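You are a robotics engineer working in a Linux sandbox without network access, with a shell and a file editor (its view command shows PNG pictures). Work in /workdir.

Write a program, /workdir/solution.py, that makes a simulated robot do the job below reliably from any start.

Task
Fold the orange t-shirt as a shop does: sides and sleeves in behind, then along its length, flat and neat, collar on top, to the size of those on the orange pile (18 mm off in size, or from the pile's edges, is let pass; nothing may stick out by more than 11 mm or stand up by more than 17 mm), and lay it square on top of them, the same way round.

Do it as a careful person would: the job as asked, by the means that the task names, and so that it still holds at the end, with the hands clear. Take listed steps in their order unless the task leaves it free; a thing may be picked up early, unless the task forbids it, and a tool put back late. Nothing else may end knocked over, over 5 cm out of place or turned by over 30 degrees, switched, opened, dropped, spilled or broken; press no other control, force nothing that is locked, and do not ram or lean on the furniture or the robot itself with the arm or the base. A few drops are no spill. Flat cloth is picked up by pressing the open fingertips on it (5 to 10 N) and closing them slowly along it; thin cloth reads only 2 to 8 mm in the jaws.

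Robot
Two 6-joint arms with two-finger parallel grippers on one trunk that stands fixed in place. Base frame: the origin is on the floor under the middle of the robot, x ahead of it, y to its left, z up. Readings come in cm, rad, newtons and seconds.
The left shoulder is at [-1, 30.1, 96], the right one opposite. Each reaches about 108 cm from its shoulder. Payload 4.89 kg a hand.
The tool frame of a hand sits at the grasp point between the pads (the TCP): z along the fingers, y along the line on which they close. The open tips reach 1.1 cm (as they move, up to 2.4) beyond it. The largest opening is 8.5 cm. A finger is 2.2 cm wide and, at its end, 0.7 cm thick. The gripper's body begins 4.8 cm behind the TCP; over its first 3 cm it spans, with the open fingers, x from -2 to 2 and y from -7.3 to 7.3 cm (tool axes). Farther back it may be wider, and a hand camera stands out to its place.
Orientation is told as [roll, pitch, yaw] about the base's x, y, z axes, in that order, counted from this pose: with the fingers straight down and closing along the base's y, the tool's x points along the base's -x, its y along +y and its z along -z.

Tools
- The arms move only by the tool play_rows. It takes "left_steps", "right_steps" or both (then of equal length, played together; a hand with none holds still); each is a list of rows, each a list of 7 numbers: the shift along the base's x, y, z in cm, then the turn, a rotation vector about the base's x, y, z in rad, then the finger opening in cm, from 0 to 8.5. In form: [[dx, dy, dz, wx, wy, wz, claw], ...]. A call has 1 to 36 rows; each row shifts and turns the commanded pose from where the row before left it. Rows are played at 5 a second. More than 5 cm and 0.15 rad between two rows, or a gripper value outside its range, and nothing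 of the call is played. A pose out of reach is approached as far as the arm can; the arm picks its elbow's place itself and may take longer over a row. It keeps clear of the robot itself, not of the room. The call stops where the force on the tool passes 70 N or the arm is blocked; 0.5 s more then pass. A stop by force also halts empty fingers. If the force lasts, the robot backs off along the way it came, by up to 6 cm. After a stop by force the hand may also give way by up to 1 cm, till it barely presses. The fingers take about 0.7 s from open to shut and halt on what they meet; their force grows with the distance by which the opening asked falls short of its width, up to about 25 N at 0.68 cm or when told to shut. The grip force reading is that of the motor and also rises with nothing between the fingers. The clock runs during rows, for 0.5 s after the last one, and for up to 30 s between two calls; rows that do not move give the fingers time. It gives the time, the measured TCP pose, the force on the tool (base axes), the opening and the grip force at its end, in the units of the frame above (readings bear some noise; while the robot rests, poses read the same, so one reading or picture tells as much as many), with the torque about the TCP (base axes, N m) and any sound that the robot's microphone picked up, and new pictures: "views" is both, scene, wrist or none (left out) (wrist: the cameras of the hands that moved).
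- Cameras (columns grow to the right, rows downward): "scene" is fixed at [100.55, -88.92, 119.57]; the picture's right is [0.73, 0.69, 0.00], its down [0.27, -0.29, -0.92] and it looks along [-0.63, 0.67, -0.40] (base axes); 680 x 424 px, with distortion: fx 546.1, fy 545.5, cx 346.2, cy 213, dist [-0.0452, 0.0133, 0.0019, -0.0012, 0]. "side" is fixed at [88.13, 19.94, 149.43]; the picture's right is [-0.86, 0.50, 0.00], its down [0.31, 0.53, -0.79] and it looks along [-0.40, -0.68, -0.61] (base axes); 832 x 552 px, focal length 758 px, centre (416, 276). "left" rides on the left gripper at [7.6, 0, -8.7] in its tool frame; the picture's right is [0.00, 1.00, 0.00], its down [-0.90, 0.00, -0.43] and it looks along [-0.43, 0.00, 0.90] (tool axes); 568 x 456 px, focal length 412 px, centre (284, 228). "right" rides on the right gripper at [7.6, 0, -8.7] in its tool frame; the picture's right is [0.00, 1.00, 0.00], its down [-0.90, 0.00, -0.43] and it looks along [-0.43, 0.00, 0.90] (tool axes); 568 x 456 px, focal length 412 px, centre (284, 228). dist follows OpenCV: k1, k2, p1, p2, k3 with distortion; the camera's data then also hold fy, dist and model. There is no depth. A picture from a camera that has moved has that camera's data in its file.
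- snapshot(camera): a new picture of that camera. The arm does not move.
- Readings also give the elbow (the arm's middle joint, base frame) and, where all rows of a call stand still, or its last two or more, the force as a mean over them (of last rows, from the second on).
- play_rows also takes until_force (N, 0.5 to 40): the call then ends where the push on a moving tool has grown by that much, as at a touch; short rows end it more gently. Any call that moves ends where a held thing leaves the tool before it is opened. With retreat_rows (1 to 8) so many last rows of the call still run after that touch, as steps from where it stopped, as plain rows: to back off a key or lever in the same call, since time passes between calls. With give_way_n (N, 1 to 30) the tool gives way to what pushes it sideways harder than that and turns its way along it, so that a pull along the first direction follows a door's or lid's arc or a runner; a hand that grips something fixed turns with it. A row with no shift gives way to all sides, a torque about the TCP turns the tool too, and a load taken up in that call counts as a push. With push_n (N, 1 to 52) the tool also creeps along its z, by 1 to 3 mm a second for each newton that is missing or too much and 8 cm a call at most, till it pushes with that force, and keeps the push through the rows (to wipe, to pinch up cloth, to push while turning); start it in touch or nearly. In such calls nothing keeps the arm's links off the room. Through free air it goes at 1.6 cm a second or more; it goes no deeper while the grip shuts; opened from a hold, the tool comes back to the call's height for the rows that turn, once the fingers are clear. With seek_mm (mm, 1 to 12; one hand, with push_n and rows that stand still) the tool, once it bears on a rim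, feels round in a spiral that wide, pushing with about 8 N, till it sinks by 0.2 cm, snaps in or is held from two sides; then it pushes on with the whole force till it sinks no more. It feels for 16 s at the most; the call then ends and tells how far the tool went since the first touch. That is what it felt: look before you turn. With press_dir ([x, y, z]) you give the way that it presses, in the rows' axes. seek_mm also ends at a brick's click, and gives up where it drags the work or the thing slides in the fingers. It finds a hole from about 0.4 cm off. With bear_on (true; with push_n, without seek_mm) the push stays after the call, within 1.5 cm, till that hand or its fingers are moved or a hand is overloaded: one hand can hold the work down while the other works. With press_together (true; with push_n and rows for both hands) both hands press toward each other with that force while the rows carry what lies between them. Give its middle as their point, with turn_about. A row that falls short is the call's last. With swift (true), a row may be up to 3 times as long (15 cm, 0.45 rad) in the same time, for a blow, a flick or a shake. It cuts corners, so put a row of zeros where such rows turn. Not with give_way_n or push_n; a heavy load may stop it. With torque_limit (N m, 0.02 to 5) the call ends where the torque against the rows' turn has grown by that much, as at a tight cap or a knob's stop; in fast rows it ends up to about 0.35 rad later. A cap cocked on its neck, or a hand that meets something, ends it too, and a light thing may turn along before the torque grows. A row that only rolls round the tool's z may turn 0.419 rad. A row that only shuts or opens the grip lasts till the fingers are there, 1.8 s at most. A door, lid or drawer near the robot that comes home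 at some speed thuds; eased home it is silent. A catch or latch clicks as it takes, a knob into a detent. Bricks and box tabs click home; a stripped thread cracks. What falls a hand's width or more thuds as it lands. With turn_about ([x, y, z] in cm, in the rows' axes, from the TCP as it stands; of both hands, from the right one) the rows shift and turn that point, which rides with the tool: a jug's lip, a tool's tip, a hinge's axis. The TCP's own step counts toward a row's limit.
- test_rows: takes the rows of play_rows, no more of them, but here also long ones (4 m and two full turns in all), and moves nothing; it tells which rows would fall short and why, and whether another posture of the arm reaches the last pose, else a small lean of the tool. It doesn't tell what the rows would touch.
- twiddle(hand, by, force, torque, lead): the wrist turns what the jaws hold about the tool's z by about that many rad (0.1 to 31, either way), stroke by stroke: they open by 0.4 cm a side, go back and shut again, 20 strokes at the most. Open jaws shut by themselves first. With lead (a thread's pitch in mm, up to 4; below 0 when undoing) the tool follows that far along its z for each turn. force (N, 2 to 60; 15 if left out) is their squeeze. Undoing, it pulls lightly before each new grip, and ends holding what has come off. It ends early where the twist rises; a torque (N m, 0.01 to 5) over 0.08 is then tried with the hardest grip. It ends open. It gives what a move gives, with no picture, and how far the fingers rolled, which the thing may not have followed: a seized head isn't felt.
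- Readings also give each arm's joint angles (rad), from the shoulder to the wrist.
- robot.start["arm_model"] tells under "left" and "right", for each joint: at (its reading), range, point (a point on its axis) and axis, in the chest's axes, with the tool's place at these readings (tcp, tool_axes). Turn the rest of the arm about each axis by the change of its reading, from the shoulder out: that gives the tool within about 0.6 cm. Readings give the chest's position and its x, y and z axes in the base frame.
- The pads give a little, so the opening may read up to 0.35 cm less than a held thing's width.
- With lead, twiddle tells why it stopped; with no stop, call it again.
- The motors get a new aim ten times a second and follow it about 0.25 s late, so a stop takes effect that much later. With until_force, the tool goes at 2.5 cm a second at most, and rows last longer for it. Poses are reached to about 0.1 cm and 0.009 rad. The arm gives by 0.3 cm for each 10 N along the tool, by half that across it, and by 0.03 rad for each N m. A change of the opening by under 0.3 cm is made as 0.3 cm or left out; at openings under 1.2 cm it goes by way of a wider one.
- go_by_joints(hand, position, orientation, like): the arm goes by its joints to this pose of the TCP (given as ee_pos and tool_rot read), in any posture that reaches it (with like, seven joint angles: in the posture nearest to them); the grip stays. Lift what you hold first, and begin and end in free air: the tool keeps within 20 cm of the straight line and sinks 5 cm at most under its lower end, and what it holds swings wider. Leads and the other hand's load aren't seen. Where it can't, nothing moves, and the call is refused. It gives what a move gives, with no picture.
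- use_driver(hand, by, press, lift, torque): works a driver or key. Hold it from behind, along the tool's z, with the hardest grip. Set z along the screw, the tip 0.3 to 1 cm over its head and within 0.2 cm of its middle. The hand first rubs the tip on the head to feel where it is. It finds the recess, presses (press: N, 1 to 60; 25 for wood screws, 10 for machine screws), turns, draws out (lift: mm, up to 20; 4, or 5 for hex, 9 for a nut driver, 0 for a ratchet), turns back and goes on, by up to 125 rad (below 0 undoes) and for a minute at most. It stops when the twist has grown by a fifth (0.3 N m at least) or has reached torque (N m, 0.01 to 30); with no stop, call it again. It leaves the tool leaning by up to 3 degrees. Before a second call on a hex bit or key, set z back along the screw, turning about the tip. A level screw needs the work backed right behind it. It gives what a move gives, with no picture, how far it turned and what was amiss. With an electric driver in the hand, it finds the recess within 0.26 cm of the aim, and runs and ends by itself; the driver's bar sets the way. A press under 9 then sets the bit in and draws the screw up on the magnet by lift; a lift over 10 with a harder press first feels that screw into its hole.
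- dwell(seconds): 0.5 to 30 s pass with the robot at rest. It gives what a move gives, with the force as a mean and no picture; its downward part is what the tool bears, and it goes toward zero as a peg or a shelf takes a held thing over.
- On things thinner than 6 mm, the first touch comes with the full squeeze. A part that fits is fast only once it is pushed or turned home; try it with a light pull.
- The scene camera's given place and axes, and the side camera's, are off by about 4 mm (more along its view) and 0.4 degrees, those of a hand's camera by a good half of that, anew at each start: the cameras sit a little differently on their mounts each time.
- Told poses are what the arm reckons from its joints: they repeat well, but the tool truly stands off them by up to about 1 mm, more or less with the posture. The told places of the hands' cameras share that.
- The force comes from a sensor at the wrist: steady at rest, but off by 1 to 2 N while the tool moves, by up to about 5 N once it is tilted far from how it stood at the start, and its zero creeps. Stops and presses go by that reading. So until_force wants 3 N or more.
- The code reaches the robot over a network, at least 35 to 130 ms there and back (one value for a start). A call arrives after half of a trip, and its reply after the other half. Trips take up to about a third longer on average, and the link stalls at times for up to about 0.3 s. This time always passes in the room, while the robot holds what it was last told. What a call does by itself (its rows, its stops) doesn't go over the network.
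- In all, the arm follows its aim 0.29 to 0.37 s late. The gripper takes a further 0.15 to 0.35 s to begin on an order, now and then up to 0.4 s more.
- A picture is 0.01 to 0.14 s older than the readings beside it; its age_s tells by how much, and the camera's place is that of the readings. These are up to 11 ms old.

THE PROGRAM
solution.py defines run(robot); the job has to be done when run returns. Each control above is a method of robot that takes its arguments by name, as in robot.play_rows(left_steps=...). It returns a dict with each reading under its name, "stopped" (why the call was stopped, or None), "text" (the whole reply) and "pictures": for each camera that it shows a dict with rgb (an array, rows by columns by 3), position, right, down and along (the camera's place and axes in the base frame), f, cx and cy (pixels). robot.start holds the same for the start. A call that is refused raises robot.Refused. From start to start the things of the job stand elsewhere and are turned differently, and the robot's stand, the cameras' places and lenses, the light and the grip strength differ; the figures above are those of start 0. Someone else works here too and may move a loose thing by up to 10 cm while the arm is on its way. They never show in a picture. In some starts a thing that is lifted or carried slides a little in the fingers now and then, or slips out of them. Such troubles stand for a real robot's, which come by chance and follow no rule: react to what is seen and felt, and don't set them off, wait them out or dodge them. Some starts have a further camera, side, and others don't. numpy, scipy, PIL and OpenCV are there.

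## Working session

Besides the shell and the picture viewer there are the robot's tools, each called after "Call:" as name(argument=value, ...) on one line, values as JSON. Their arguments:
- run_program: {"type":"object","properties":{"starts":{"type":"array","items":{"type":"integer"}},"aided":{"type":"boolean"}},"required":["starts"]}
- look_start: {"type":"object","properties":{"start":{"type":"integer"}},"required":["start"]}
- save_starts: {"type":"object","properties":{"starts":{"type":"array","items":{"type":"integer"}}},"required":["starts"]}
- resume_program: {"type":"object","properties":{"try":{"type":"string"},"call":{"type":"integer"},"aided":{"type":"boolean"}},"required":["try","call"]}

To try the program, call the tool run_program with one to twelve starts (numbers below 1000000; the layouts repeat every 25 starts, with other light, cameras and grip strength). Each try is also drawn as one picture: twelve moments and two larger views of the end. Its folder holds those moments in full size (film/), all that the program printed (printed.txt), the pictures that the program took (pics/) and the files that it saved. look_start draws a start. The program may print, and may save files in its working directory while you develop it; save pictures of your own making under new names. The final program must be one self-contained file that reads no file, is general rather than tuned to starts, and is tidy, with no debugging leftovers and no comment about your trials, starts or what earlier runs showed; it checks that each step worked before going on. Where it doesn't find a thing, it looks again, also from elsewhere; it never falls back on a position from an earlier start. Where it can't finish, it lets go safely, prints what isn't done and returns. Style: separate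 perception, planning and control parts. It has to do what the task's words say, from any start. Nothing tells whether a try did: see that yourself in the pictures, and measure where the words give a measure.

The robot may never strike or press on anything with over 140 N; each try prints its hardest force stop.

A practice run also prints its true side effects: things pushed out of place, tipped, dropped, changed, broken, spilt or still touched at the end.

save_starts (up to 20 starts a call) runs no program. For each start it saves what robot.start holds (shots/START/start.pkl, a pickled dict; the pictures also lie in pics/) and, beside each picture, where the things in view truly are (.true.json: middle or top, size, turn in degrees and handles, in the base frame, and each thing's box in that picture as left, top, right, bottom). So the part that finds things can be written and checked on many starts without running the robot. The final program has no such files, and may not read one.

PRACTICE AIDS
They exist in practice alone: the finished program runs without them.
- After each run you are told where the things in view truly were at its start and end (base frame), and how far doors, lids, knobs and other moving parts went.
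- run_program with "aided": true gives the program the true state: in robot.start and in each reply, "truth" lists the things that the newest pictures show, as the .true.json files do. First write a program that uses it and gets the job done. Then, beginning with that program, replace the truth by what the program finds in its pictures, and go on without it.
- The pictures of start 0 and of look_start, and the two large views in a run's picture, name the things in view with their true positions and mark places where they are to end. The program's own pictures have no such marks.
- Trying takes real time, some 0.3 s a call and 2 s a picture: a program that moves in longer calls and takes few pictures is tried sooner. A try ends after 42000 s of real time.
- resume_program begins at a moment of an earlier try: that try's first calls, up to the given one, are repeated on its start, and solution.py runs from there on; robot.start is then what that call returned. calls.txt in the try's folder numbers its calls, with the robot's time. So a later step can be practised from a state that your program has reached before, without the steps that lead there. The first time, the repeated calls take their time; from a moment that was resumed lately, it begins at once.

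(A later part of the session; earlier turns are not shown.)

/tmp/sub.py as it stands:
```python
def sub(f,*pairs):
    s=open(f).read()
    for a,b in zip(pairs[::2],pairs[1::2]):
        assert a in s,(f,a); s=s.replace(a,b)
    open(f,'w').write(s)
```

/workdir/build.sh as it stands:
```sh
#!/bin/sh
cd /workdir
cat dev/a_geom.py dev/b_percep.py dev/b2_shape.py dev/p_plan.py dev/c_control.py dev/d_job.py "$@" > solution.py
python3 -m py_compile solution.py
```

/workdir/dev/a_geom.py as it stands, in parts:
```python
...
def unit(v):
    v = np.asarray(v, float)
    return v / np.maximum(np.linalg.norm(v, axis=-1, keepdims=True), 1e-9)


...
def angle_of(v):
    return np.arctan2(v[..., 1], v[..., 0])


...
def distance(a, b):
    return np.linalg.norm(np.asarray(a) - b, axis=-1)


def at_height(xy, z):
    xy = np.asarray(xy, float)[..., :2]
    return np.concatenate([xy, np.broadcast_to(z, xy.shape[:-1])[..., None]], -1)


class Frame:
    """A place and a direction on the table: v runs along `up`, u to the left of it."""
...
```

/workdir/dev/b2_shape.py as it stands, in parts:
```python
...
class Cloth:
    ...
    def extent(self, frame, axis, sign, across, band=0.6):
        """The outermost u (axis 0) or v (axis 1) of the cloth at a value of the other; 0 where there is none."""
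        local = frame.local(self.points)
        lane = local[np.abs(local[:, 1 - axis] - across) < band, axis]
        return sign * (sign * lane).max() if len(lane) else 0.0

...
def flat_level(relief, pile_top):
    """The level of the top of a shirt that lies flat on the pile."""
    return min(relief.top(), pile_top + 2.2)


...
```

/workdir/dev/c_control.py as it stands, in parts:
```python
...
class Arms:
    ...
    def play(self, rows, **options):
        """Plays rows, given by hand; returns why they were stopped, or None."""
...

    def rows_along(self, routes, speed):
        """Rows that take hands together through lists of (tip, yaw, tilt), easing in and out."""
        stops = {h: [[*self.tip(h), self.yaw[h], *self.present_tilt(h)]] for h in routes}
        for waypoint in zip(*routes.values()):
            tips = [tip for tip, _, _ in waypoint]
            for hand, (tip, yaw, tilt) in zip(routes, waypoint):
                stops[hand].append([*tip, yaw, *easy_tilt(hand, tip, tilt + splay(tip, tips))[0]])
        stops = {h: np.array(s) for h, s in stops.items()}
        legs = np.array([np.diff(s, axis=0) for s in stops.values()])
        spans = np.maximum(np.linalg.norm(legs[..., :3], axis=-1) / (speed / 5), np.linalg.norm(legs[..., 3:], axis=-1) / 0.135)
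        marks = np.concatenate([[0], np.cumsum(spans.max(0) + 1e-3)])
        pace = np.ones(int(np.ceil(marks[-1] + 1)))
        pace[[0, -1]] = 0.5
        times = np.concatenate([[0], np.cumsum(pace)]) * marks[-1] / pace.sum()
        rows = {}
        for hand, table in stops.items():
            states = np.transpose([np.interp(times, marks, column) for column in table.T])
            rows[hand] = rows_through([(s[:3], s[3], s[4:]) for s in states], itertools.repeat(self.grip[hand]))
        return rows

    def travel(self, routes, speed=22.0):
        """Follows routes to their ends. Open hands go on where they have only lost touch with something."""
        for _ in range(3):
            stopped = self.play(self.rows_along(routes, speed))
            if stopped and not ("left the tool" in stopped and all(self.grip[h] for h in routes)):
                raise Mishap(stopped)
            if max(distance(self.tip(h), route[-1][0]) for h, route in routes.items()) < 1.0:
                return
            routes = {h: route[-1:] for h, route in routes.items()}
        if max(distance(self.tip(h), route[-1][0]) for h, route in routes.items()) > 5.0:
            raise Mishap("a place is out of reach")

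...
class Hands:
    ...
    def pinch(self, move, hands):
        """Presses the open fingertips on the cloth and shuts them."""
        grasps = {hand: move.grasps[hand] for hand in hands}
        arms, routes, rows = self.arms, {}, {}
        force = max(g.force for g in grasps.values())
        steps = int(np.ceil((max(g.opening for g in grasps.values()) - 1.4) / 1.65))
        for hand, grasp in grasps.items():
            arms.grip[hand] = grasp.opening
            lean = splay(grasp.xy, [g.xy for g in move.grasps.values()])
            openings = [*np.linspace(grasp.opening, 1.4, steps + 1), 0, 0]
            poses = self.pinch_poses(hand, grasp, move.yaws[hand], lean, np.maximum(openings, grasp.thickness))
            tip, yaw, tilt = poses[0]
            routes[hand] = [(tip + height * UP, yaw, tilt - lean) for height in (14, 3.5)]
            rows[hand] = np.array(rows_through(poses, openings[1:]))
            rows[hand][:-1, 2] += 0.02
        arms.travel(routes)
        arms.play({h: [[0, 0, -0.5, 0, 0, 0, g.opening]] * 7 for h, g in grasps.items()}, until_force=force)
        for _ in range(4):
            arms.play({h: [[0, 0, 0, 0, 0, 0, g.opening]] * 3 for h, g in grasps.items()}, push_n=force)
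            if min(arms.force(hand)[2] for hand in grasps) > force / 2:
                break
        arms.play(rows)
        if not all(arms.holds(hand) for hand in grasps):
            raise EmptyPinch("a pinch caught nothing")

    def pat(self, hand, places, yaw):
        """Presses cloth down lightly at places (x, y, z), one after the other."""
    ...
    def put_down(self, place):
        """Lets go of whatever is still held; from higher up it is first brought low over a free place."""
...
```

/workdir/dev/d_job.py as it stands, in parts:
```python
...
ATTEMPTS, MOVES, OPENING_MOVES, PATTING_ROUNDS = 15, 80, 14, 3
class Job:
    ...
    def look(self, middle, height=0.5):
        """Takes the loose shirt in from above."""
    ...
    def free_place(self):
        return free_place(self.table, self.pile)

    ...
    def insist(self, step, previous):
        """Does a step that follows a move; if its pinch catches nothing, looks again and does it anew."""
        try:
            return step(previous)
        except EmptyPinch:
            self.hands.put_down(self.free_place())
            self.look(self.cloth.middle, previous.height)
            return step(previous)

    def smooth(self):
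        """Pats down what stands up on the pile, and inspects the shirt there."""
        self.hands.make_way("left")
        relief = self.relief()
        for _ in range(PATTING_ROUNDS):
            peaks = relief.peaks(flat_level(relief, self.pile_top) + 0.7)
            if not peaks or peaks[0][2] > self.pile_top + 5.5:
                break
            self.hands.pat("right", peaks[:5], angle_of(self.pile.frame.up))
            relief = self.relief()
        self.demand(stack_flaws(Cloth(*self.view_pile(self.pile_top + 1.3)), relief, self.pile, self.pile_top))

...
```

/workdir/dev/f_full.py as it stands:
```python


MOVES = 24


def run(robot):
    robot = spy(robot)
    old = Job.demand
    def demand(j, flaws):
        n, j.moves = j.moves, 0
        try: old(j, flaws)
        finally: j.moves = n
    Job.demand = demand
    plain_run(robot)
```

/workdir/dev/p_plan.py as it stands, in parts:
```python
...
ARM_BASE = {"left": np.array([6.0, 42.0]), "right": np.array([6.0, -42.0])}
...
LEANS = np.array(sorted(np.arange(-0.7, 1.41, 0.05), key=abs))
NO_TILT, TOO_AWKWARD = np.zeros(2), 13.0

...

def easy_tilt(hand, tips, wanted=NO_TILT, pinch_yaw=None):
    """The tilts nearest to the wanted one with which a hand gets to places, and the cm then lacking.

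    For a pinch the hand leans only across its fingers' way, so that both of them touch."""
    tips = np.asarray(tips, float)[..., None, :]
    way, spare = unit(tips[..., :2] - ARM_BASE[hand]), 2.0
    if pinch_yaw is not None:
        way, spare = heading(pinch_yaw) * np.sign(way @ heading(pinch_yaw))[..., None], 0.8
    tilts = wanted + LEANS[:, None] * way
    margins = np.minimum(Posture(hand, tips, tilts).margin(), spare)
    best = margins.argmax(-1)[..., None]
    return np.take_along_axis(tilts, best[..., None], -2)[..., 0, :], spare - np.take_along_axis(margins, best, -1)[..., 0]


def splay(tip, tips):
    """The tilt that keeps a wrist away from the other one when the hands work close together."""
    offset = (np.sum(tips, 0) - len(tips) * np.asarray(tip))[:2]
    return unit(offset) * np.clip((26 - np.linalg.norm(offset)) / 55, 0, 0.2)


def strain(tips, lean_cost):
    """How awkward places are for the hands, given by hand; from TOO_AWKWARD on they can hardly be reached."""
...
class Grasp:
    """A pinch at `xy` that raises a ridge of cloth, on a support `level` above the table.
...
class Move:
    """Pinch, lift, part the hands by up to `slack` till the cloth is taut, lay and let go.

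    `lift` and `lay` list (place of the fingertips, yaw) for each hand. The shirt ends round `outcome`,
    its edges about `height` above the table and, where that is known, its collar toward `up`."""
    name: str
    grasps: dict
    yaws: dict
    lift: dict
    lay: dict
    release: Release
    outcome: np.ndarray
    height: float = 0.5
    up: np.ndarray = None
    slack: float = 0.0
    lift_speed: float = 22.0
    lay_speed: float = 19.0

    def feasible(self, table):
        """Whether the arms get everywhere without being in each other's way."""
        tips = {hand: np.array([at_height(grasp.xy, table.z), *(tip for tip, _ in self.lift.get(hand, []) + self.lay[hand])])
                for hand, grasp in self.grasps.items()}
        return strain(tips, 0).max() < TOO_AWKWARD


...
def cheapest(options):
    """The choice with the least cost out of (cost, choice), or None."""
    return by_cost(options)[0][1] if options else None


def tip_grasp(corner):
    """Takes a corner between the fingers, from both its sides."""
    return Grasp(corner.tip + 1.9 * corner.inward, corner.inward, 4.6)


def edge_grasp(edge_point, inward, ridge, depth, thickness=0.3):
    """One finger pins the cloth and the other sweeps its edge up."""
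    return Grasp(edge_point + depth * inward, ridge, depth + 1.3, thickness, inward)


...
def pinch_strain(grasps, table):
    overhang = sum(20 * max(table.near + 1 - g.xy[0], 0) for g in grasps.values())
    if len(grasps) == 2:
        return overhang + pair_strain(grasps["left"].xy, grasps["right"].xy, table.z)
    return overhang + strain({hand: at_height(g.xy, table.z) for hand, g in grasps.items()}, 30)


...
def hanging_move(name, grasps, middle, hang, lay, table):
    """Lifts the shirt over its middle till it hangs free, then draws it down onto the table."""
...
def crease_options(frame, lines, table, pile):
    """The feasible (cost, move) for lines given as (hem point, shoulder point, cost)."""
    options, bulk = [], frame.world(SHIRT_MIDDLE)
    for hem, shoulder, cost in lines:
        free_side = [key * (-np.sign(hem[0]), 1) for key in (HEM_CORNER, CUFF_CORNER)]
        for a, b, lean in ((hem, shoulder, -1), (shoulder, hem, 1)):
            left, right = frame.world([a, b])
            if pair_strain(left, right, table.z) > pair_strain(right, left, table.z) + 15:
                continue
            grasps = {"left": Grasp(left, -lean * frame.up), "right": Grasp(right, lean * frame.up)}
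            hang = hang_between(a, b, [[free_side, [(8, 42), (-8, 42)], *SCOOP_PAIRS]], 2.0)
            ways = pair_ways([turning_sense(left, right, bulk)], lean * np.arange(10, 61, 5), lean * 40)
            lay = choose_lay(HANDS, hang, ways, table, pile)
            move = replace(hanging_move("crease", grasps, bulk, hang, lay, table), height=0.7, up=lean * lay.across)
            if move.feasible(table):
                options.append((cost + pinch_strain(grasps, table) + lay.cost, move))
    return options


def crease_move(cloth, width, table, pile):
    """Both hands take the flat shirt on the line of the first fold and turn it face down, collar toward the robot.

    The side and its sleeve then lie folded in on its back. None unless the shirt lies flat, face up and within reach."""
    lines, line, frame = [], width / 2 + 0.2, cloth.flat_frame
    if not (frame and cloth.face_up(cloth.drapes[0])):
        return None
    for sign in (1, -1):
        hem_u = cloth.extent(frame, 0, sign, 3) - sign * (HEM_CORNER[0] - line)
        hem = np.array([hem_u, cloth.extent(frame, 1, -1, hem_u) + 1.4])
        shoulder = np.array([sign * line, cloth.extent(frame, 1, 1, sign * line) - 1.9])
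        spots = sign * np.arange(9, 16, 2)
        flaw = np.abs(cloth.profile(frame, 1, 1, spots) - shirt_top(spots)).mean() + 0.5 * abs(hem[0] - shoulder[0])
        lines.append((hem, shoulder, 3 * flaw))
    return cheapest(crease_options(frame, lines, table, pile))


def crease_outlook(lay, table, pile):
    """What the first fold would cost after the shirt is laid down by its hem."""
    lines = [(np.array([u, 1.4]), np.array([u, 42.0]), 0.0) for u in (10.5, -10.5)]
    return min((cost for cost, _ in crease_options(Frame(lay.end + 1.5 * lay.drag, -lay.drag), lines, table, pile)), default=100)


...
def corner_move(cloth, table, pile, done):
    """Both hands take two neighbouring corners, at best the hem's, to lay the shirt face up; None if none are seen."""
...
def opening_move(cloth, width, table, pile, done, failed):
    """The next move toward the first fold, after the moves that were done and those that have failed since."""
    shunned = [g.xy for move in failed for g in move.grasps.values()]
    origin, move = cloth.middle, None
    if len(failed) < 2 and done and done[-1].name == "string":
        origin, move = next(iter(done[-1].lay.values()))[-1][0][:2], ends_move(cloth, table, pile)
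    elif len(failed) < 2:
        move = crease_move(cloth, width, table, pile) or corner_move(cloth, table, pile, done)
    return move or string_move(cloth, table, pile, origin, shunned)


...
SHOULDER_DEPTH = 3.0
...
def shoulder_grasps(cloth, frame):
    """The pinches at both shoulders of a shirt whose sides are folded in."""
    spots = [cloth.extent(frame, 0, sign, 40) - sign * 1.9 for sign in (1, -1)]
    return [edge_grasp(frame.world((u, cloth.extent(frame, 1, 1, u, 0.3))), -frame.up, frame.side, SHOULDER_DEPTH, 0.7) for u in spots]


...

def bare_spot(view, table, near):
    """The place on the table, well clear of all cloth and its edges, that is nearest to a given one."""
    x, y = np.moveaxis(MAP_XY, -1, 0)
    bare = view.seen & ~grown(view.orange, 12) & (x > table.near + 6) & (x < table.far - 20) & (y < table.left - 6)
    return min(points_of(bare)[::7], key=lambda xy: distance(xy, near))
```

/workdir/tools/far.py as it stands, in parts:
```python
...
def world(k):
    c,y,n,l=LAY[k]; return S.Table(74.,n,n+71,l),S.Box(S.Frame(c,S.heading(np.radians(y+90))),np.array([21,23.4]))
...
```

```bash
cd /workdir && cp -r dev old/dev_040b && cat > /tmp/e1.py <<'EOF'
import sys; sys.path.insert(0,'/tmp')
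from sub import sub
sub('dev/p_plan.py',
'''def easy_tilt(hand, tips, wanted=NO_TILT, pinch_yaw=None):
    """The tilts nearest to the wanted one with which a hand gets to places, and the cm then lacking.

    For a pinch the hand leans only across its fingers' way, so that both of them touch."""
    tips = np.asarray(tips, float)[..., None, :]
    way, spare = unit(tips[..., :2] - ARM_BASE[hand]), 2.0
''','''def easy_tilt(hand, tips, wanted=NO_TILT, pinch_yaw=None, spare=SPARE_REACH):
    """The tilts nearest to the wanted one with which a hand gets to places, and the cm then lacking.

    For a pinch the hand leans only across its fingers' way, so that both of them touch."""
    tips = np.asarray(tips, float)[..., None, :]
    way = unit(tips[..., :2] - ARM_BASE[hand])
''',
'NO_TILT, TOO_AWKWARD = np.zeros(2), 13.0','NO_TILT, SPARE_REACH, TOO_AWKWARD = np.zeros(2), 2.0, 13.0',
'''    its edges about `height` above the table and, where that is known, its collar toward `up`."""''',
'''    its edges about `height` above the table and, where that is known, its collar toward `up`.
    `prospect` is the cost of getting the first fold done by way of this move."""''',
'''    lay_speed: float = 19.0
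''','''    lay_speed: float = 19.0
    prospect: float = np.inf
''',
'''    return overhang + strain({hand: at_height(g.xy, table.z) for hand, g in grasps.items()}, 30)
''','''    return cost + strain({hand: at_height(g.xy, table.z) for hand, g in grasps.items()}, 30)
''',
'''    overhang = sum(20 * max(table.near + 1 - g.xy[0], 0) for g in grasps.values())
    if len(grasps) == 2:
        return overhang + pair''','''    """How awkward pinches are; those at the table's edge or close to an arm's base count extra."""
    cost = sum(20 * max(table.near + 1 - g.xy[0], 0) + 2 * max(37 - distance(g.xy, ARM_BASE[hand]), 0) for hand, g in grasps.items())
    if len(grasps) == 2:
        return cost + pair''',
'''    """The feasible (cost, move) for lines given as (hem point, shoulder point, cost)."""
    options, bulk''','''    """The feasible moves for lines given as (hem point, shoulder point, cost)."""
    moves, bulk''',
'''            move = replace(hanging_move("crease", grasps, bulk, hang, lay, table), height=0.7, up=lean * lay.across)
            if move.feasible(table):
                options.append((cost + pinch_strain(grasps, table) + lay.cost, move))
    return options
''','''            moves.append(replace(hanging_move("crease", grasps, bulk, hang, lay, table), height=0.7, up=lean * lay.across,
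                                 prospect=cost + 1.5 * pinch_strain(grasps, table) + lay.cost))
    return [move for move in moves if move.feasible(table)]
''',
'''    return cheapest(crease_options(frame, lines, table, pile))''','''    return most_promising(crease_options(frame, lines, table, pile))''',
'''    return min((cost for cost, _ in crease_options(Frame(lay.end + 1.5 * lay.drag, -lay.drag), lines, table, pile)), default=100)''',
'''    return min((move.prospect for move in crease_options(Frame(lay.end + 1.5 * lay.drag, -lay.drag), lines, table, pile)), default=100)''',
'''        if move.feasible(table):
            return move
    return None
''','''        if move.feasible(table):
            return replace(move, prospect=crease_outlook(lay, table, pile) + 10 * (1 + len(tried))) if name == "hem" else move
    return None
''',
'''        move = crease_move(cloth, width, table, pile) or corner_move(cloth, table, pile, done)''',
'''        move = most_promising([crease_move(cloth, width, table, pile), corner_move(cloth, table, pile, done)])''',
'''def tip_grasp(corner):''','''def most_promising(moves):
    return min(filter(None, moves), key=lambda move: move.prospect, default=None)


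def tip_grasp(corner):''',
'''def edge_grasp(edge_point, inward, ridge, depth, thickness=0.3):
    """One finger pins the cloth and the other sweeps its edge up."""
    return Grasp(edge_point + depth * inward, ridge, depth + 1.3, thickness, inward)''',
'''def edge_grasp(edge_point, inward, ridge, depth, **details):
    """One finger pins the cloth and the other sweeps its edge up."""
    return Grasp(edge_point + depth * inward, ridge, depth + 1.3, sweep=inward, **details)''',
'''    return [edge_grasp(frame.world((u, cloth.extent(frame, 1, 1, u, 0.3))), -frame.up, frame.side, SHOULDER_DEPTH, 0.7) for u in spots]''',
'''    edges = frame.world([(u, cloth.extent(frame, 1, 1, u, 0.3)) for u in spots])
    return [edge_grasp(edge, -frame.up, frame.side, SHOULDER_DEPTH, thickness=0.7, dip=0.22, force=7.0) for edge in edges]''',
'''def bare_spot(''','''def scooped_spots(pile, level):
    """Where the shoulders and the collar's points lie on the pile; the scoop tends to leave them curled."""
    return list(at_height(pile.frame.world([(8.7, 9.0), (5.8, 10.3), (-5.8, 10.3), (-8.7, 9.0)]), level))


def bare_spot(''')
sub('dev/c_control.py',
'''    def rows_along(self, routes, speed):
        """Rows that take hands together through lists of (tip, yaw, tilt), easing in and out."""''',
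'''    def rows_along(self, routes, speed, spare=SPARE_REACH):
        """Rows that take hands together through lists of (tip, yaw, tilt); they lean as needed to keep some reach spare."""''',
'easy_tilt(hand, tip, tilt + splay(tip, tips))[0]','easy_tilt(hand, tip, tilt + splay(tip, tips), spare=spare)[0]',
'def travel(self, routes, speed=22.0):','def travel(self, routes, speed=22.0, spare=SPARE_REACH):',
'self.play(self.rows_along(routes, speed))','self.play(self.rows_along(routes, speed, spare))',
'''        arms.travel(routes)
        arms.play({h: [[0, 0, -0.5''','''        arms.travel(routes, spare=0.4)
        arms.play({h: [[0, 0, -0.5''')
EOF
python3 /tmp/e1.py; grep -h "RELIEF\|TRUE corners" runs/040_start*/log.txt; cat tools/far.py; cat tools/mock.py | head -80
```

```text
  RELIEF 1 top 80.84 peaks [([5.0, 1.0], 83.2), ([6.0, 6.0], 83.0), ([1.0, -2.0], 82.9), ([-4.0, -9.0], 82.3), ([2.0, 6.0], 81.9), ([-8.0, -9.0], 81.5)] known 356 true top 83.4
  RELIEF 2 top 80.34 peaks [([6.0, 3.0], 81.8), ([7.0, -2.0], 81.2), ([7.0, 7.0], 81.1)] known 380 true top 82.1
  RELIEF 3 top 80.54 peaks [([5.0, 4.0], 81.6)] known 384 true top 81.6
  RELIEF 4 top 80.34 peaks [([5.0, 4.0], 81.3)] known 389 true top 81.5
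  TRUE corners in pile frame [[12.2, -9.2], [-8.8, -11.3], [-10.9, 9.6], [10.8, 12.2]] neck [ 1.4 10.9] 78.3 top 81.5
  TRUE corners in pile frame [[11.8, -9.0], [-9.0, -11.7], [-11.5, 9.1], [10.1, 12.2]] neck [ 0.7 10.8] 78.3 top 81.7
  TRUE corners in pile frame [[11.2, -10.7], [-9.8, -12.0], [-11.0, 8.9], [10.8, 10.6]] neck [1.4 9.7] 78.3 top 81.7
  RELIEF 5 top 80.44 peaks [([6.0, 3.0], 81.6), ([7.0, -3.0], 81.2)] known 383 true top 81.7
  RELIEF 6 top 80.24 peaks [([6.0, 3.0], 81.4)] known 390 true top 81.6
  RELIEF 7 top 80.44 peaks [([5.0, 3.0], 81.5)] known 388 true top 81.5
  RELIEF 8 top 80.34 peaks [([5.0, 3.0], 81.3)] known 389 true top 81.5
  TRUE corners in pile frame [[11.5, -10.6], [-9.5, -12.1], [-10.9, 8.8], [11.1, 10.8]] neck [1.4 9.9] 78.4 top 81.5
  RELIEF 1 top 80.27 peaks [([-8.0, -9.0], 82.1), ([9.0, -10.0], 82.0), ([-4.0, -10.0], 81.6), ([9.0, -5.0], 81.5), ([-9.0, -4.0], 81.3), ([-6.0, 9.0], 81.1), ([-9.0, 0.0], 81.0), ([-5.0, -6.0], 81.0), ([9.0, -1.0], 81.0)] known 367 true top 82.0
  RELIEF 2 top 80.07 peaks [([-6.0, 9.0], 80.8), ([9.0, -3.0], 80.8)] known 381 true top 81.1
  TRUE corners in pile frame [[10.3, -11.4], [-10.1, -11.1], [-9.1, 10.9], [10.8, 10.2]] neck [ 0.5 10.6] 80.1 top 81.1
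  RELIEF 1 top 80.12 peaks [([8.0, -10.0], 81.4), ([-7.0, -10.0], 81.0), ([2.0, -11.0], 81.0), ([4.0, -2.0], 81.0), ([-2.0, -12.0], 80.9), ([6.0, 2.0], 80.9)] known 370 true top 81.6
  RELIEF 2 top 80.02 peaks [] known 384 true top 80.9
  TRUE corners in pile frame [[10.3, -11.3], [-9.6, -11.6], [-8.5, 11.4], [10.5, 10.5]] neck [ 1.  11.8] 78.3 top 80.9
  RELIEF 1 top 80.94 peaks [([-1.0, -5.0], 82.9), ([-6.0, -5.0], 82.6), ([4.0, -6.0], 82.4), ([-8.0, -1.0], 82.0), ([-6.0, 2.0], 81.9), ([-3.0, -1.0], 81.8), ([3.0, -2.0], 81.8), ([-5.0, -10.0], 81.6)] known 365 true top 83.1
  RELIEF 2 top 80.64 peaks [([-2.0, -5.0], 81.9), ([-8.0, -4.0], 81.7), ([3.0, -5.0], 81.7), ([-7.0, 8.0], 81.6), ([-1.0, -1.0], 81.5), ([-6.0, -9.0], 81.4), ([-8.0, 0.0], 81.3)] known 371 true top 82.0
  RELIEF 3 top 80.64 peaks [([-7.0, -5.0], 81.8), ([3.0, -5.0], 81.8), ([-2.0, -5.0], 81.7), ([-8.0, -0.0], 81.4), ([-8.0, 6.0], 81.4), ([-6.0, -10.0], 81.3), ([8.0, -8.0], 81.3)] known 373 true top 81.8
  RELIEF 4 top 80.54 peaks [([-7.0, -5.0], 81.6), ([3.0, -5.0], 81.6), ([-3.0, -5.0], 81.5), ([-8.0, 0.0], 81.3), ([-7.0, 9.0], 81.2), ([-7.0, -10.0], 81.2), ([7.0, -8.0], 81.2)] known 375 true top 81.7
  TRUE corners in pile frame [[10.6, -9.8], [-11.8, -11.6], [-10.6, 8.7], [9.9, 7.9]] neck [-0.3 10.1] 78.3 top 81.7
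  RELIEF 1 top 80.06 peaks [([-8.0, 2.0], 81.5), ([10.0, 9.0], 81.2), ([-8.0, -9.0], 81.1), ([-8.0, 8.0], 81.0), ([-8.0, -4.0], 81.0), ([9.0, -1.0], 80.8)] known 407 true top 81.8
  RELIEF 2 top 79.76 peaks [([-7.0, 8.0], 80.9), ([-8.0, 2.0], 80.7), ([9.0, -1.0], 80.6), ([5.0, -5.0], 80.5), ([10.0, -6.0], 80.5)] known 414 true top 81.2
  RELIEF 3 top 79.76 peaks [([-9.0, -1.0], 80.5), ([-8.0, 7.0], 80.5), ([4.0, -5.0], 80.5)] known 420 true top 80.9
  TRUE corners in pile frame [[11.0, -12.6], [-11.4, -11.1], [-11.6, 10.3], [11.3, 9.9]] neck [ 2.2 10.8] 78.6 top 80.9
  RELIEF 1 top 80.57 peaks [([-8.0, -9.0], 81.8), ([-6.0, 9.0], 81.7), ([4.0, 10.0], 81.7), ([-8.0, -3.0], 81.6), ([-3.0, -5.0], 81.5), ([-8.0, 1.0], 81.4), ([-4.0, -11.0], 81.4), ([9.0, -0.0], 81.4), ([9.0, 9.0], 81.4)] known 366 true top 82.3
  RELIEF 2 top 80.37 peaks [([9.0, -1.0], 81.3), ([10.0, 9.0], 81.2), ([9.0, -6.0], 81.1)] known 380 true top 81.3
  RELIEF 3 top 80.17 peaks [([-8.0, -8.0], 80.9)] known 384 true top 81.1
  TRUE corners in pile frame [[-9.4, -12.1], [-9.8, 10.7], [10.4, 11.6], [11.6, -9.9]] neck [-1.8 11.2] 79.1 top 81.1
  RELIEF 1 top 79.99 peaks [([9.0, -9.0], 81.9), ([9.0, -4.0], 81.3), ([3.0, -7.0], 81.2), ([6.0, -11.0], 81.2), ([6.0, 8.0], 81.1), ([8.0, 3.0], 80.8), ([-8.0, 4.0], 80.7)] known 386 true top 82.3
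  RELIEF 2 top 79.99 peaks [([-8.0, 5.0], 80.7), ([9.0, 3.0], 80.7)] known 398 true top 81.7
  TRUE corners in pile frame [[9.8, -12.2], [-11.4, -11.6], [-10.8, 9.9], [8.9, 10.4]] neck [0.5 9.4] 79.3 top 81.7
  RELIEF 1 top 80.38 peaks [([8.0, -7.0], 82.8), ([-7.0, 10.0], 82.4), ([4.0, -9.0], 82.0), ([-0.0, -5.0], 81.9), ([5.0, -4.0], 81.5), ([9.0, -2.0], 81.5), ([-2.0, -1.0], 81.4)] known 359 true top 82.8
  RELIEF 2 top 80.38 peaks [([9.0, -4.0], 81.3), ([7.0, 6.0], 81.2), ([-9.0, -8.0], 81.1), ([-2.0, -1.0], 81.1), ([7.0, -11.0], 81.1)] known 370 true top 81.4
  RELIEF 3 top 80.38 peaks [([8.0, -10.0], 81.2), ([-9.0, -8.0], 81.1), ([-7.0, 7.0], 81.1), ([-2.0, 0.0], 81.1)] known 370 true top 81.2
  RELIEF 4 top 80.28 peaks [([-9.0, -8.0], 81.0), ([9.0, -6.0], 81.0)] known 375 true top 81.2
  TRUE corners in pile frame [[9.8, -12.2], [-10.8, -9.8], [-10.1, 11.1], [10.3, 10.5]] neck [ 0.5 10.4] 79.2 top 81.2
  RELIEF 1 top 80.21 peaks [([-8.0, -8.0], 81.2), ([-8.0, -3.0], 81.1), ([-7.0, 4.0], 81.1)] known 338 true top 81.8
  RELIEF 2 top 80.11 peaks [([7.0, -10.0], 80.8), ([8.0, -5.0], 80.8)] known 347 true top 81.8
  TRUE corners in pile frame [[9.7, -11.9], [-10.5, -11.0], [-8.7, 11.6], [9.6, 10.5]] neck [-0.7 10.1] 80.2 top 81.8
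  RELIEF 1 top 81.36 peaks [([-2.0, -3.0], 83.4), ([-7.0, -6.0], 82.8), ([-9.0, -1.0], 82.3), ([-2.0, 1.0], 82.3), ([3.0, -5.0], 82.3), ([-7.0, 8.0], 82.1), ([2.0, -0.0], 82.1)] known 369 true top 83.3
  RELIEF 2 top 80.96 peaks [([-3.0, -4.0], 82.2), ([-7.0, 8.0], 81.9), ([-1.0, -1.0], 81.9), ([-9.0, -6.0], 81.8), ([-7.0, -10.0], 81.8), ([5.0, -8.0], 81.8)] known 371 true top 82.1
  RELIEF 3 top 80.86 peaks [([-3.0, -4.0], 82.0), ([5.0, -8.0], 81.8), ([7.0, -4.0], 81.7), ([-8.0, -6.0], 81.6), ([2.0, -4.0], 81.6)] known 383 true top 82.0
  RELIEF 4 top 80.66 peaks [([-3.0, -4.0], 81.8), ([-1.0, -1.0], 81.5), ([-9.0, -6.0], 81.4)] known 386 true top 81.8
  TRUE corners in pile frame [[9.8, -10.1], [-12.7, -10.4], [-8.6, 10.8], [9.1, 8.0]] neck [-2.5  9.6] 78.3 top 81.8
  RELIEF 5 top 80.76 peaks [([-3.0, -4.0], 81.9), ([-8.0, -6.0], 81.6), ([-1.0, -1.0], 81.5)] known 385 true top 81.8
  RELIEF 1 top 80.38 peaks [([-8.0, -11.0], 82.0), ([-9.0, 2.0], 81.7), ([-5.0, -8.0], 81.6), ([-9.0, -3.0], 81.5), ([-5.0, -1.0], 81.3), ([8.0, -10.0], 81.1)] known 384 true top 81.9
  RELIEF 2 top 80.38 peaks [([-8.0, -10.0], 81.2), ([8.0, -10.0], 81.1)] known 388 true top 81.0
  RELIEF 3 top 80.28 peaks [([-8.0, -5.0], 81.0), ([-7.0, -10.0], 81.0), ([7.0, -10.0], 81.0), ([9.0, -5.0], 81.0)] known 389 true top 81.0
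  TRUE corners in pile frame [[10.7, -12.1], [-10.4, -11.4], [-10.3, 9.8], [11.4, 8.8]] neck [-0.8 10.7] 78.3 top 81.0
import sys; sys.path.insert(0,'/workdir')
import numpy as np, solution as S
LAY={0:((76,-80),-77,46,20),6:((82.6,-29.9),-84,46,70),12:((80.7,-10.3),-65,46,80),23:((64.4,-45.8),-71,36,50),17:((64.8,-41.2),-113,35.5,59.75),21:((65.4,-46),-98,31,55),10:((58,-24),-68,31,64),9:((65.1,-18.1),-109,30,73),15:((50.6,-39.7),-86,26,60),7:((50.9,-16),-117,21,75),8:((41.6,-20.6),-92,20.75,69.75),4:((49.4,-38.6),-85,20.5,59.75)}
def world(k):
    c,y,n,l=LAY[k]; return S.Table(74.,n,n+71,l),S.Box(S.Frame(c,S.heading(np.radians(y+90))),np.array([21,23.4]))
def leans(f,pair,z=74):
    a,b=f.world(pair)
    if S.pair_strain(b,a,z)<S.pair_strain(a,b,z): a,b=b,a
    t={h:S.easy_tilt(h,S.at_height(p,z))[0] for h,p in zip(S.HANDS,(a,b))}
    P=[S.Posture(h,S.at_height(p,z),t[h]) for h,p in zip(S.HANDS,(a,b))]
    return '%.2f/%.2f r%.0f'%(*[np.linalg.norm(v) for v in t.values()],min(P[0].room_for(P[1]),P[1].room_for(P[0])))
def scoop(f,dip,spl=.18):
    return [round(float(S.Posture(h,S.at_height(f.world((-S.SIDE[h]*7.7,4.4)),74),dip*f.up+spl*S.SIDE[h]*f.side).margin()),1) for h in S.HANDS]
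def describe(f,s,t,p):
    O=np.clip(S.OUTLINE*(s,1),(-10.5,0),99)*(s,1)
    W=f.world(O)
    return f'hem {f.origin.round().tolist()} th {np.degrees(S.angle_of(-f.up)):.0f} s{s:+.0f} near {W[:,0].min()-t.near:.0f} left {t.left-W[:,1].max():.0f} pile {p.outside(W).min():.0f} | top {leans(f,[(s*28,1),(s*28,42)],113)} lay {leans(f,[(-s*10.5,1),(-s*10.5,42)])} side {leans(f,[(s*15,1.6),(s*24,34)])} sh {leans(f,[(8,43),(-8,43)])} scoop.1 {scoop(f,.1)} .3 {scoop(f,.3)}'
if __name__=='__main__':
  for k in map(int,sys.argv[1:]):
    t,p=world(k); print('==',k)
    for lean in (1,-1):
      for s in (1,-1):
        # all four (lean, sense) through the planner
        hem,sh=np.array([s*10.5,1.4]),np.array([s*10.5,42.])
        fr=S.Frame((t.near+18,p.frame.origin[1]+45+22*lean*-1),(0,lean))
        for c,m in S.crease_options(fr,[(hem,sh,0.)],t,p):
            end=np.mean([r[-1][0][:2] for r in m.lay.values()],0); d=np.array(m.release.way)
            f=S.Frame(end-22*m.up-10.2*d,m.up); sg=-np.sign(d@f.side)
            print('%5.1f'%(c-S.pinch_strain(m.grasps,t)),describe(f,sg,t,p))
"""Kinematic stand-in for the robot; the table picture follows what the job means to do."""
import sys,os,pickle,time; sys.path.insert(0,'/workdir')
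import numpy as np, cv2
from scipy.spatial.transform import Rotation as R
import solution as S
L={0:((76,-80),-77,46,20),1:((59,-34.4),-112,25.75,65.5),3:((57,-37.2),-99,30.75,55),4:((49.4,-38.6),-85,20.5,59.75),6:((82.6,-29.9),-84,46,68),7:((50.9,-16),-117,21,75),8:((41.6,-20.6),-92,20.75,69.75),12:((80.7,-10.3),-65,46,80),17:((64.8,-41.2),-113,35.5,59.75),21:((65.4,-46),-98,35,55),9:((65.1,-18.1),-109,30,73)}
class Refused(Exception): pass
class Mock:
    Refused=Refused
    def __init__(s,k):
        s.c,s.yaw,s.near,s.left=L[k]
        s.p={'left':np.array([53.,s.left-42,101]),'right':np.array([56.,s.left-85,105])}; s.R={h:R.identity() for h in s.p}; s.o={h:8.5 for h in s.p}
        s.clock=0; s.start=s.reply(); s.start['pictures']={}; s.worst=0
        s.paint(); s.show(S.Frame((s.near+32,s.c[1]+36),(1,0)).world([(0,13),(6,3),(12,0),(5,-5),(0,-11),(-5,-3),(-11,2),(-4,5)]))
    def paint(s):
        s.base=np.full((*S.MAP_SHAPE,3),60,np.uint8); s.fill(s.base,[(s.near,s.left),(s.near+72,s.left),(s.near+72,s.left-130),(s.near,s.left-130)],(200,190,175))
        f=S.Frame(s.c,S.heading(np.radians(s.yaw+90))); s.fill(s.base,f.world(np.array([(1,1),(1,-1),(-1,-1),(-1,1)])*(10.3,11.6)),(200,90,30))
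        for r in (4,5,6): cv2.polylines(s.base,[s.px(f.world((0,11.6)+r*S.heading(np.linspace(np.pi,2*np.pi,20))))],False,(150,60,20),1)
    def px(s,P): return np.stack(S.xy_to_cell(P)[::-1],-1).round().astype(np.int32)
    def fill(s,im,P,c): cv2.fillPoly(im,[s.px(P)],c)
    def show(s,P,crown=None):
        s.shown=P,crown; s.im=s.base.copy(); s.fill(s.im,P,(200,90,30))
        if crown is not None: s.fill(s.im,crown+np.array([(4,4),(4,-4),(-4,-4),(-4,4)]),(210,200,190))
    def reply(s):
        d={'stopped':None,'text':'every row is in reach','clock':round(s.clock,1),'pictures':{}}
        for h in s.p:
            d.update({h+'_ee_pos':s.p[h].tolist(),h+'_tool_rot':s.R[h].as_euler('xyz').tolist(),h+'_contact_force':[0,0,6*(s.p[h][2]<83)],h+'_opening':max(s.o[h],.3),h+'_grip_force':40 if s.o[h]==0 else 0})
        return d
    def play_rows(s,left_steps=None,right_steps=None,**k):
        if left_steps and right_steps: assert len(left_steps)==len(right_steps)
        for h,rows in (('left',left_steps),('right',right_steps)):
            if not rows: continue
            assert 1<=len(rows)<=36
            for r in rows:
                assert np.linalg.norm(r[:3])<=5 and np.linalg.norm(r[3:6])<=.15 and 0<=r[6]<=8.5,r
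                s.p[h]=s.p[h]+r[:3]; s.R[h]=R.from_rotvec(r[3:6])*s.R[h]; s.o[h]=r[6]
            n=len(rows)
        s.clock+=n/5+.6
        d=s.reply()
        if 'until_force' in k and any(r and r[0][2]<0 for r in (left_steps,right_steps)):
            for h,rows in (('left',left_steps),('right',right_steps)):
                fl=76.3+4.1*(np.linalg.norm(s.p[h][:2]-s.c)<8)
                if rows and s.p[h][2]<fl: s.p[h][2]=fl; d=s.reply(); d['stopped']='touch'
        return d
    def test_rows(s,**k): return {'text':'every row is in reach','stopped':None}
    def dwell(s,**k): return s.reply()
    def snapshot(s,camera):
        d=s.reply()
        if camera in s.p:
            A=s.R[camera].as_matrix()@np.diag([-1,1,-1]); c=dict(position=s.p[camera]+A@[7.6,0,-8.7],right=A@[0,1,0],down=A@[-.903,0,-.43],along=A@[-.43,0,.903],f=412.,cx=284.,cy=228.)
            v,u=np.indices((456,568)); ray=c['along']+((u+.5-284)/412)[...,None]*c['right']+((v+.5-228)/412)[...,None]*c['down']
            z=77 if s.p[camera][2]<118 and camera=='right' else 74.6
            P=c['position']+ray*((z-c['position'][2])/ray[...,2])[...,None]; r,cc=S.xy_to_cell(P[...,:2])
            c['rgb']=cv2.remap(s.im,cc.astype(np.float32),r.astype(np.float32),cv2.INTER_LINEAR); d['pictures']={camera:c}
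        return d
k=int(sys.argv[1]); m=Mock(k); O=S.OUTLINE; st={}
def dense(P,n=12): return np.vstack([a+(b-a)*np.linspace(0,1,n)[:,None] for a,b in zip(P,np.roll(P,-1,0))])
SQ=np.array([(1,1),(1,-1),(-1,-1),(-1,1)])
p0=S.Hands.perform
def perform(h,mv):
    p0(h,mv); end=np.mean([r[-1][0][:2] for r in mv.lay.values()],0); drag=np.array(mv.release.way)
    if mv.name=='string': m.show(S.Frame(end,-drag).world([(0,-2),(9,30),(0,50),(-9,30)]))
    elif mv.name in('ends','cuffs','side'): m.show(S.Frame(end-34*drag,drag).world(np.clip(dense(O),(-99,0),(99,34))))
    elif mv.name=='hem': f=S.Frame(end+2*drag,-drag); m.show(f.world(O),f.world(S.PRINT_MIDDLE))
    elif mv.name=='crease':
        a=S.normal_of(drag); up=a*np.sign(-a[0]); sg=np.sign(drag@S.normal_of(up)); st['f']=f=S.Frame(end-22*up-10.2*drag,up)
        m.show(f.world(np.clip(dense(O),(-99 if sg>0 else -10.2,0),(10.2 if sg>0 else 99,99))))
    elif mv.name=='side fold': m.show(st['f'].world(np.clip(dense(O),(-10.2,0),(10.2,99))))
    elif mv.name=='drawing': st['f']=f=S.Frame(mv.outcome-23.5*mv.up,mv.up); m.show(f.world(np.clip(dense(O),(-10.2,0),(10.2,99))))
    elif mv.name=='length fold': f=S.Frame(end+3.4*drag,-drag); m.show(f.world(SQ*(10.4,11.6)+(0,11.6)),f.world((0,18)))
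    else: m.show(S.Frame(end-7*drag,drag).world(SQ*(10.4,11.9)),end-12*drag)
S.Hands.perform=perform
pu0=S.Hands.push
def push(h,hand,box,way,length):
    pu0(h,hand,box,way,length); m.c=np.array(m.c)+way*length; P,cr=m.shown; on=np.linalg.norm(P.mean(0)-box.frame.origin)<8
    m.paint(); m.show(P+on*way*length,cr+on*way*length)
S.Hands.push=push
r0=S.Relief.__init__
def rinit(r,pics,frame,lo,hi):
    r0(r,pics,frame,lo,lo+.3); r.z=np.full(r.z.shape,76.3 if lo<73.9 else 80.3); r.known=(np.abs(r.uv)<10).all(-1)
```

```bash
cd /workdir && cat > /tmp/e2.py <<'EOF'
import sys; sys.path.insert(0,'/tmp')
from sub import sub
sub('dev/d_job.py',
'''        try:
            return step(previous)
        except EmptyPinch:
            self.hands.put_down(self.free_place())
            self.look(self.cloth.middle, previous.height)
            return step(previous)
''','''        for _ in range(2):
            try:
                return step(previous)
            except EmptyPinch:
                self.hands.put_down(self.free_place())
                self.look(self.cloth.middle, previous.height)
        return step(previous)
''',
'''        relief = self.relief()
        for _ in range(PATTING_ROUNDS):
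            peaks = relief.peaks(flat_level(relief, self.pile_top) + 0.7)
            if not peaks or peaks[0][2] > self.pile_top + 5.5:
                break
            self.hands.pat("right", peaks[:5], angle_of(self.pile.frame.up))
            relief = self.relief()
''','''        relief, curled = self.relief(), scooped_spots(self.pile, self.pile_top + 3.5)
        for _ in range(PATTING_ROUNDS):
            places = relief.peaks(flat_level(relief, self.pile_top) + 0.7)[:5] + curled
            if not places or places[0][2] > self.pile_top + 5.5:
                break
            self.hands.pat("right", places, angle_of(self.pile.frame.up))
            relief, curled = self.relief(), []
''')
sub('tools/far.py','for c,m in S.crease_options(fr,[(hem,sh,0.)],t,p):','for m in S.crease_options(fr,[(hem,sh,0.)],t,p):','c-S.pinch_strain','m.prospect-1.5*S.pinch_strain')
EOF
python3 /tmp/e2.py; ./build.sh dev/x_debug.py dev/f_full.py; sed -n 80,120p tools/mock.py; mkdir -p /tmp/mk0 /tmp/mk6; (cd /tmp/mk0; python3 /workdir/tools/mock.py 0 > out.txt 2>&1; grep "^MOVE\|DEMAND" log.txt >> out.txt) & (cd /tmp/mk6; python3 /workdir/tools/mock.py 6 > out.txt 2>&1;  grep "^MOVE\|DEMAND" log.txt >> out.txt); wait; cat /tmp/mk0/out.txt /tmp/mk6/out.txt | cut -c1-220
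```

```text
    r0(r,pics,frame,lo,lo+.3); r.z=np.full(r.z.shape,76.3 if lo<73.9 else 80.3); r.known=(np.abs(r.uv)<10).all(-1)
S.Relief.__init__=rinit
os.makedirs(f'/tmp/mock/m_start{k}',exist_ok=True); os.chdir(f'/tmp/mock/m_start{k}'); os.system('rm -f *')
t=time.time(); S.run(m); print('ok',k,round(m.clock),round(time.time()-t))
The shirt lies folded on the pile.
ok 0 351 12
The shirt lies folded on the pile.
ok 6 270 16grep: log.txt: No such file or directory
grep: log.txt: No such file or directory
```

```bash
cd /workdir && for k in 12 7 8 21; do python3 tools/mock.py $k; done; for k in 0 6 12 7 8 21; do echo == $k; grep "^MOVE" /tmp/mock/m_start$k/log.txt | cut -c1-200; done; du -sh runs; df -h /workdir | tail -1
```

```text
The shirt lies folded on the pile.
ok 12 278 10
The shirt lies folded on the pile.
ok 7 267 10
The shirt lies folded on the pile.
ok 8 271 16
The shirt lies folded on the pile.
ok 21 274 16
== 0
MOVE string {'right': ([89.1, -43.9], [68.5, 7.0, 75.3])} way [0. 1.] slack 0.0
MOVE ends {'left': ([68.5, 6.8], [91.0, 9.7, 75.3]), 'right': ([68.5, -41.1], [91.0, -37.7, 75.3])} way [1. 0.] slack 8.5
MOVE hem {'left': ([59.0, 1.6], [85.8, 14.3, 75.3]), 'right': ([59.0, -29.6], [101.2, -12.3, 75.3])} way [0.87 0.5 ] slack 0.8
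MOVE crease {'left': ([88.8, 10.5], [92.0, -3.2, 75.3]), 'right': ([53.7, -10.0], [85.0, -42.8, 75.3])} way [ 0.98 -0.17] slack 2.5
MOVE side fold {'left': ([67.2, 1.5], [76.5, -0.1, 75.5]), 'right': ([53.3, -28.7], [79.4, -33.2, 75.5])} way [ 0.99 -0.17] slack 0.0
MOVE length fold {'left': ([66.8, -39.0], [73.6, -0.3, 76.2]), 'right': ([83.4, -41.8], [90.2, -3.4, 76.2])} way [0.17 0.98] slack 0.0
MOVE stack {'left': ([74.0, -1.5], [74.3, -38.3, 80.3]), 'right': ([89.2, -4.0], [77.8, -53.3, 80.3])} way [0.97 0.23] slack 0.0
== 6
MOVE string {'left': ([89.1, 6.1], [71.0, -2.9, 75.3])} way [ 0. -1.] slack 0.0
MOVE ends {'left': ([71.0, 45.1], [95.1, 41.4, 75.3]), 'right': ([71.0, -2.6], [86.9, -5.1, 75.3])} way [ 0.98 -0.17] slack 8.8
MOVE hem {'left': ([62.2, 39.0], [101.2, 16.4, 75.3]), 'right': ([56.6, 8.3], [85.8, -10.2, 75.3])} way [ 0.87 -0.5 ] slack 0.8
MOVE crease {'left': ([53.7, 14.2], [85.0, 43.9, 75.3]), 'right': ([88.9, -6.2], [92.0, 4.3, 75.3])} way [0.98 0.17] slack 2.5
MOVE side fold {'left': ([53.2, 29.8], [79.6, 34.4, 75.5]), 'right': ([67.2, -0.4], [76.7, 1.2, 75.5])} way [0.99 0.17] slack 0.0
MOVE length fold {'left': ([83.4, 43.1], [90.1, 4.6, 76.2]), 'right': ([66.8, 40.3], [73.6, 1.6, 76.2])} way [ 0.17 -0.98] slack 0.0
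MOVE stack {'left': ([89.2, 5.3], [89.6, -21.1, 80.3]), 'right': ([73.9, 2.8], [91.1, -36.5, 80.3])} way [1.  0.1] slack 0.0
== 12
MOVE string {'left': ([89.1, 25.9], [68.5, 13.8, 75.3])} way [ 0. -1.] slack 0.0
MOVE ends {'left': ([68.5, 61.6], [92.6, 61.0, 75.3]), 'right': ([68.5, 13.9], [84.4, 14.5, 75.3])} way [ 0.98 -0.17] slack 8.8
MOVE hem {'left': ([59.7, 58.8], [101.2, 39.1, 75.3]), 'right': ([54.1, 28.0], [85.8, 12.5, 75.3])} way [ 0.87 -0.5 ] slack 0.8
MOVE crease {'left': ([53.6, 36.8], [79.1, 50.7, 75.3]), 'right': ([88.8, 16.3], [92.9, 12.8, 75.3])} way [0.94 0.34] slack 2.5
MOVE side fold {'left': ([50.2, 31.2], [75.5, 40.3, 75.5]), 'right': ([69.4, 3.9], [78.3, 7.1, 75.5])} way [0.94 0.34] slack 0.0
MOVE length fold {'left': ([77.7, 49.5], [91.0, 12.8, 76.2]), 'right': ([61.8, 43.9], [75.2, 7.0, 76.2])} way [ 0.34 -0.94] slack 0.0
MOVE stack {'left': ([89.7, 13.6], [84.2, 0.3, 80.3]), 'right': ([75.2, 8.2], [90.7, -13.8, 80.3])} way [0.91 0.42] slack 0.0
== 7
MOVE string {'left': ([64.1, 20.1], [58.2, 11.0, 75.3])} way [ 0. -1.] slack 0.0
MOVE ends {'left': ([58.2, 59.1], [39.9, 52.3, 75.3]), 'right': ([58.2, 11.2], [31.6, 5.6, 75.3])} way [-0.98  0.17] slack 8.5
MOVE hem {'left': ([70.2, 38.7], [33.1, 32.1, 75.3]), 'right': ([64.6, 8.0], [38.4, 1.8, 75.3])} way [-0.98 -0.17] slack 0.8
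MOVE crease {'left': ([77.0, 13.9], [35.7, 37.4, 75.3]), 'right': ([36.9, 6.4], [55.8, 2.5, 75.3])} way [-0.87 -0.5 ] slack 2.5
MOVE side fold {'left': ([69.3, 47.0], [45.9, 33.5, 75.5]), 'right': ([77.9, 14.8], [69.5, 10.0, 75.5])} way [-0.87 -0.5 ] slack 0.0
MOVE length fold {'left': ([52.0, 46.3], [71.7, 12.2, 76.2]), 'right': ([37.5, 37.8], [57.1, 3.9, 76.2])} way [ 0.5  -0.87] slack 0.0
MOVE stack {'left': ([70.5, 12.7], [61.5, -12.4, 80.3]), 'right': ([57.1, 5.1], [54.6, -26.2, 80.3])} way [ 0.89 -0.45] slack 0.0
== 8
MOVE string {'left': ([63.9, 15.6], [45.5, 57.4, 75.3])} way [0. 1.] slack 0.0
MOVE ends {'left': ([45.5, 57.6], [39.6, 53.7, 75.3]), 'right': ([45.5, 9.6], [31.4, 7.0, 75.3])} way [-0.98  0.17] slack 8.5
MOVE hem {'left': ([69.9, 40.2], [78.2, 36.5, 75.3]), 'right': ([64.4, 9.5], [72.8, 6.2, 75.3])} way [ 0.98 -0.17] slack 0.8
MOVE crease {'left': ([34.3, 18.0], [55.1, 36.8, 75.3]), 'right': ([74.4, 11.0], [80.9, 6.0, 75.3])} way [0.77 0.64] slack 2.5
MOVE side fold {'left': ([34.5, 8.7], [55.2, 26.1, 75.5]), 'right': ([61.8, -10.5], [69.4, -4.1, 75.5])} way [0.77 0.64] slack 0.0
MOVE length fold {'left': ([53.9, 35.2], [79.1, 5.1, 76.2]), 'right': ([41.3, 24.6], [66.4, -5.5, 76.2])} way [ 0.64 -0.77] slack 0.0
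MOVE stack {'left': ([78.0, 5.5], [49.6, -12.8, 80.3]), 'right': ([66.1, -4.4], [49.1, -28.3, 80.3])} way [ 1.   -0.03] slack 0.0
== 21
MOVE string {'left': ([78.1, -9.9], [59.8, -19.0, 75.3])} way [ 0. -1.] slack 0.0
MOVE ends {'left': ([59.8, 28.8], [44.8, 31.7, 75.3]), 'right': ([59.8, -19.1], [44.8, -15.7, 75.3])} way [-1.  0.] slack 8.5
MOVE hem {'left': ([76.8, 23.6], [92.4, 18.3, 75.3]), 'right': ([76.8, -7.6], [77.1, -8.3, 75.3])} way [ 0.87 -0.5 ] slack 0.8
MOVE crease {'left': ([44.9, 16.1], [67.2, 43.4, 75.3]), 'right': ([80.2, -4.4], [87.3, 8.6, 75.3])} way [0.87 0.5 ] slack 2.5
MOVE side fold {'left': ([42.0, 19.3], [65.7, 32.9, 75.5]), 'right': ([65.6, -4.2], [74.2, 0.8, 75.5])} way [0.87 0.5 ] slack 0.0
MOVE length fold {'left': ([65.8, 42.2], [85.4, 8.0, 76.2]), 'right': ([51.3, 33.8], [70.9, -0.3, 76.2])} way [ 0.5  -0.87] slack 0.0
MOVE stack {'left': ([84.2, 8.5], [74.2, -39.1, 80.3]), 'right': ([70.7, 0.9], [72.0, -54.5, 80.3])} way [ 0.99 -0.14] slack 0.0
826M	runs
/dev/vda        252G  2.5G   79G   3% /
```

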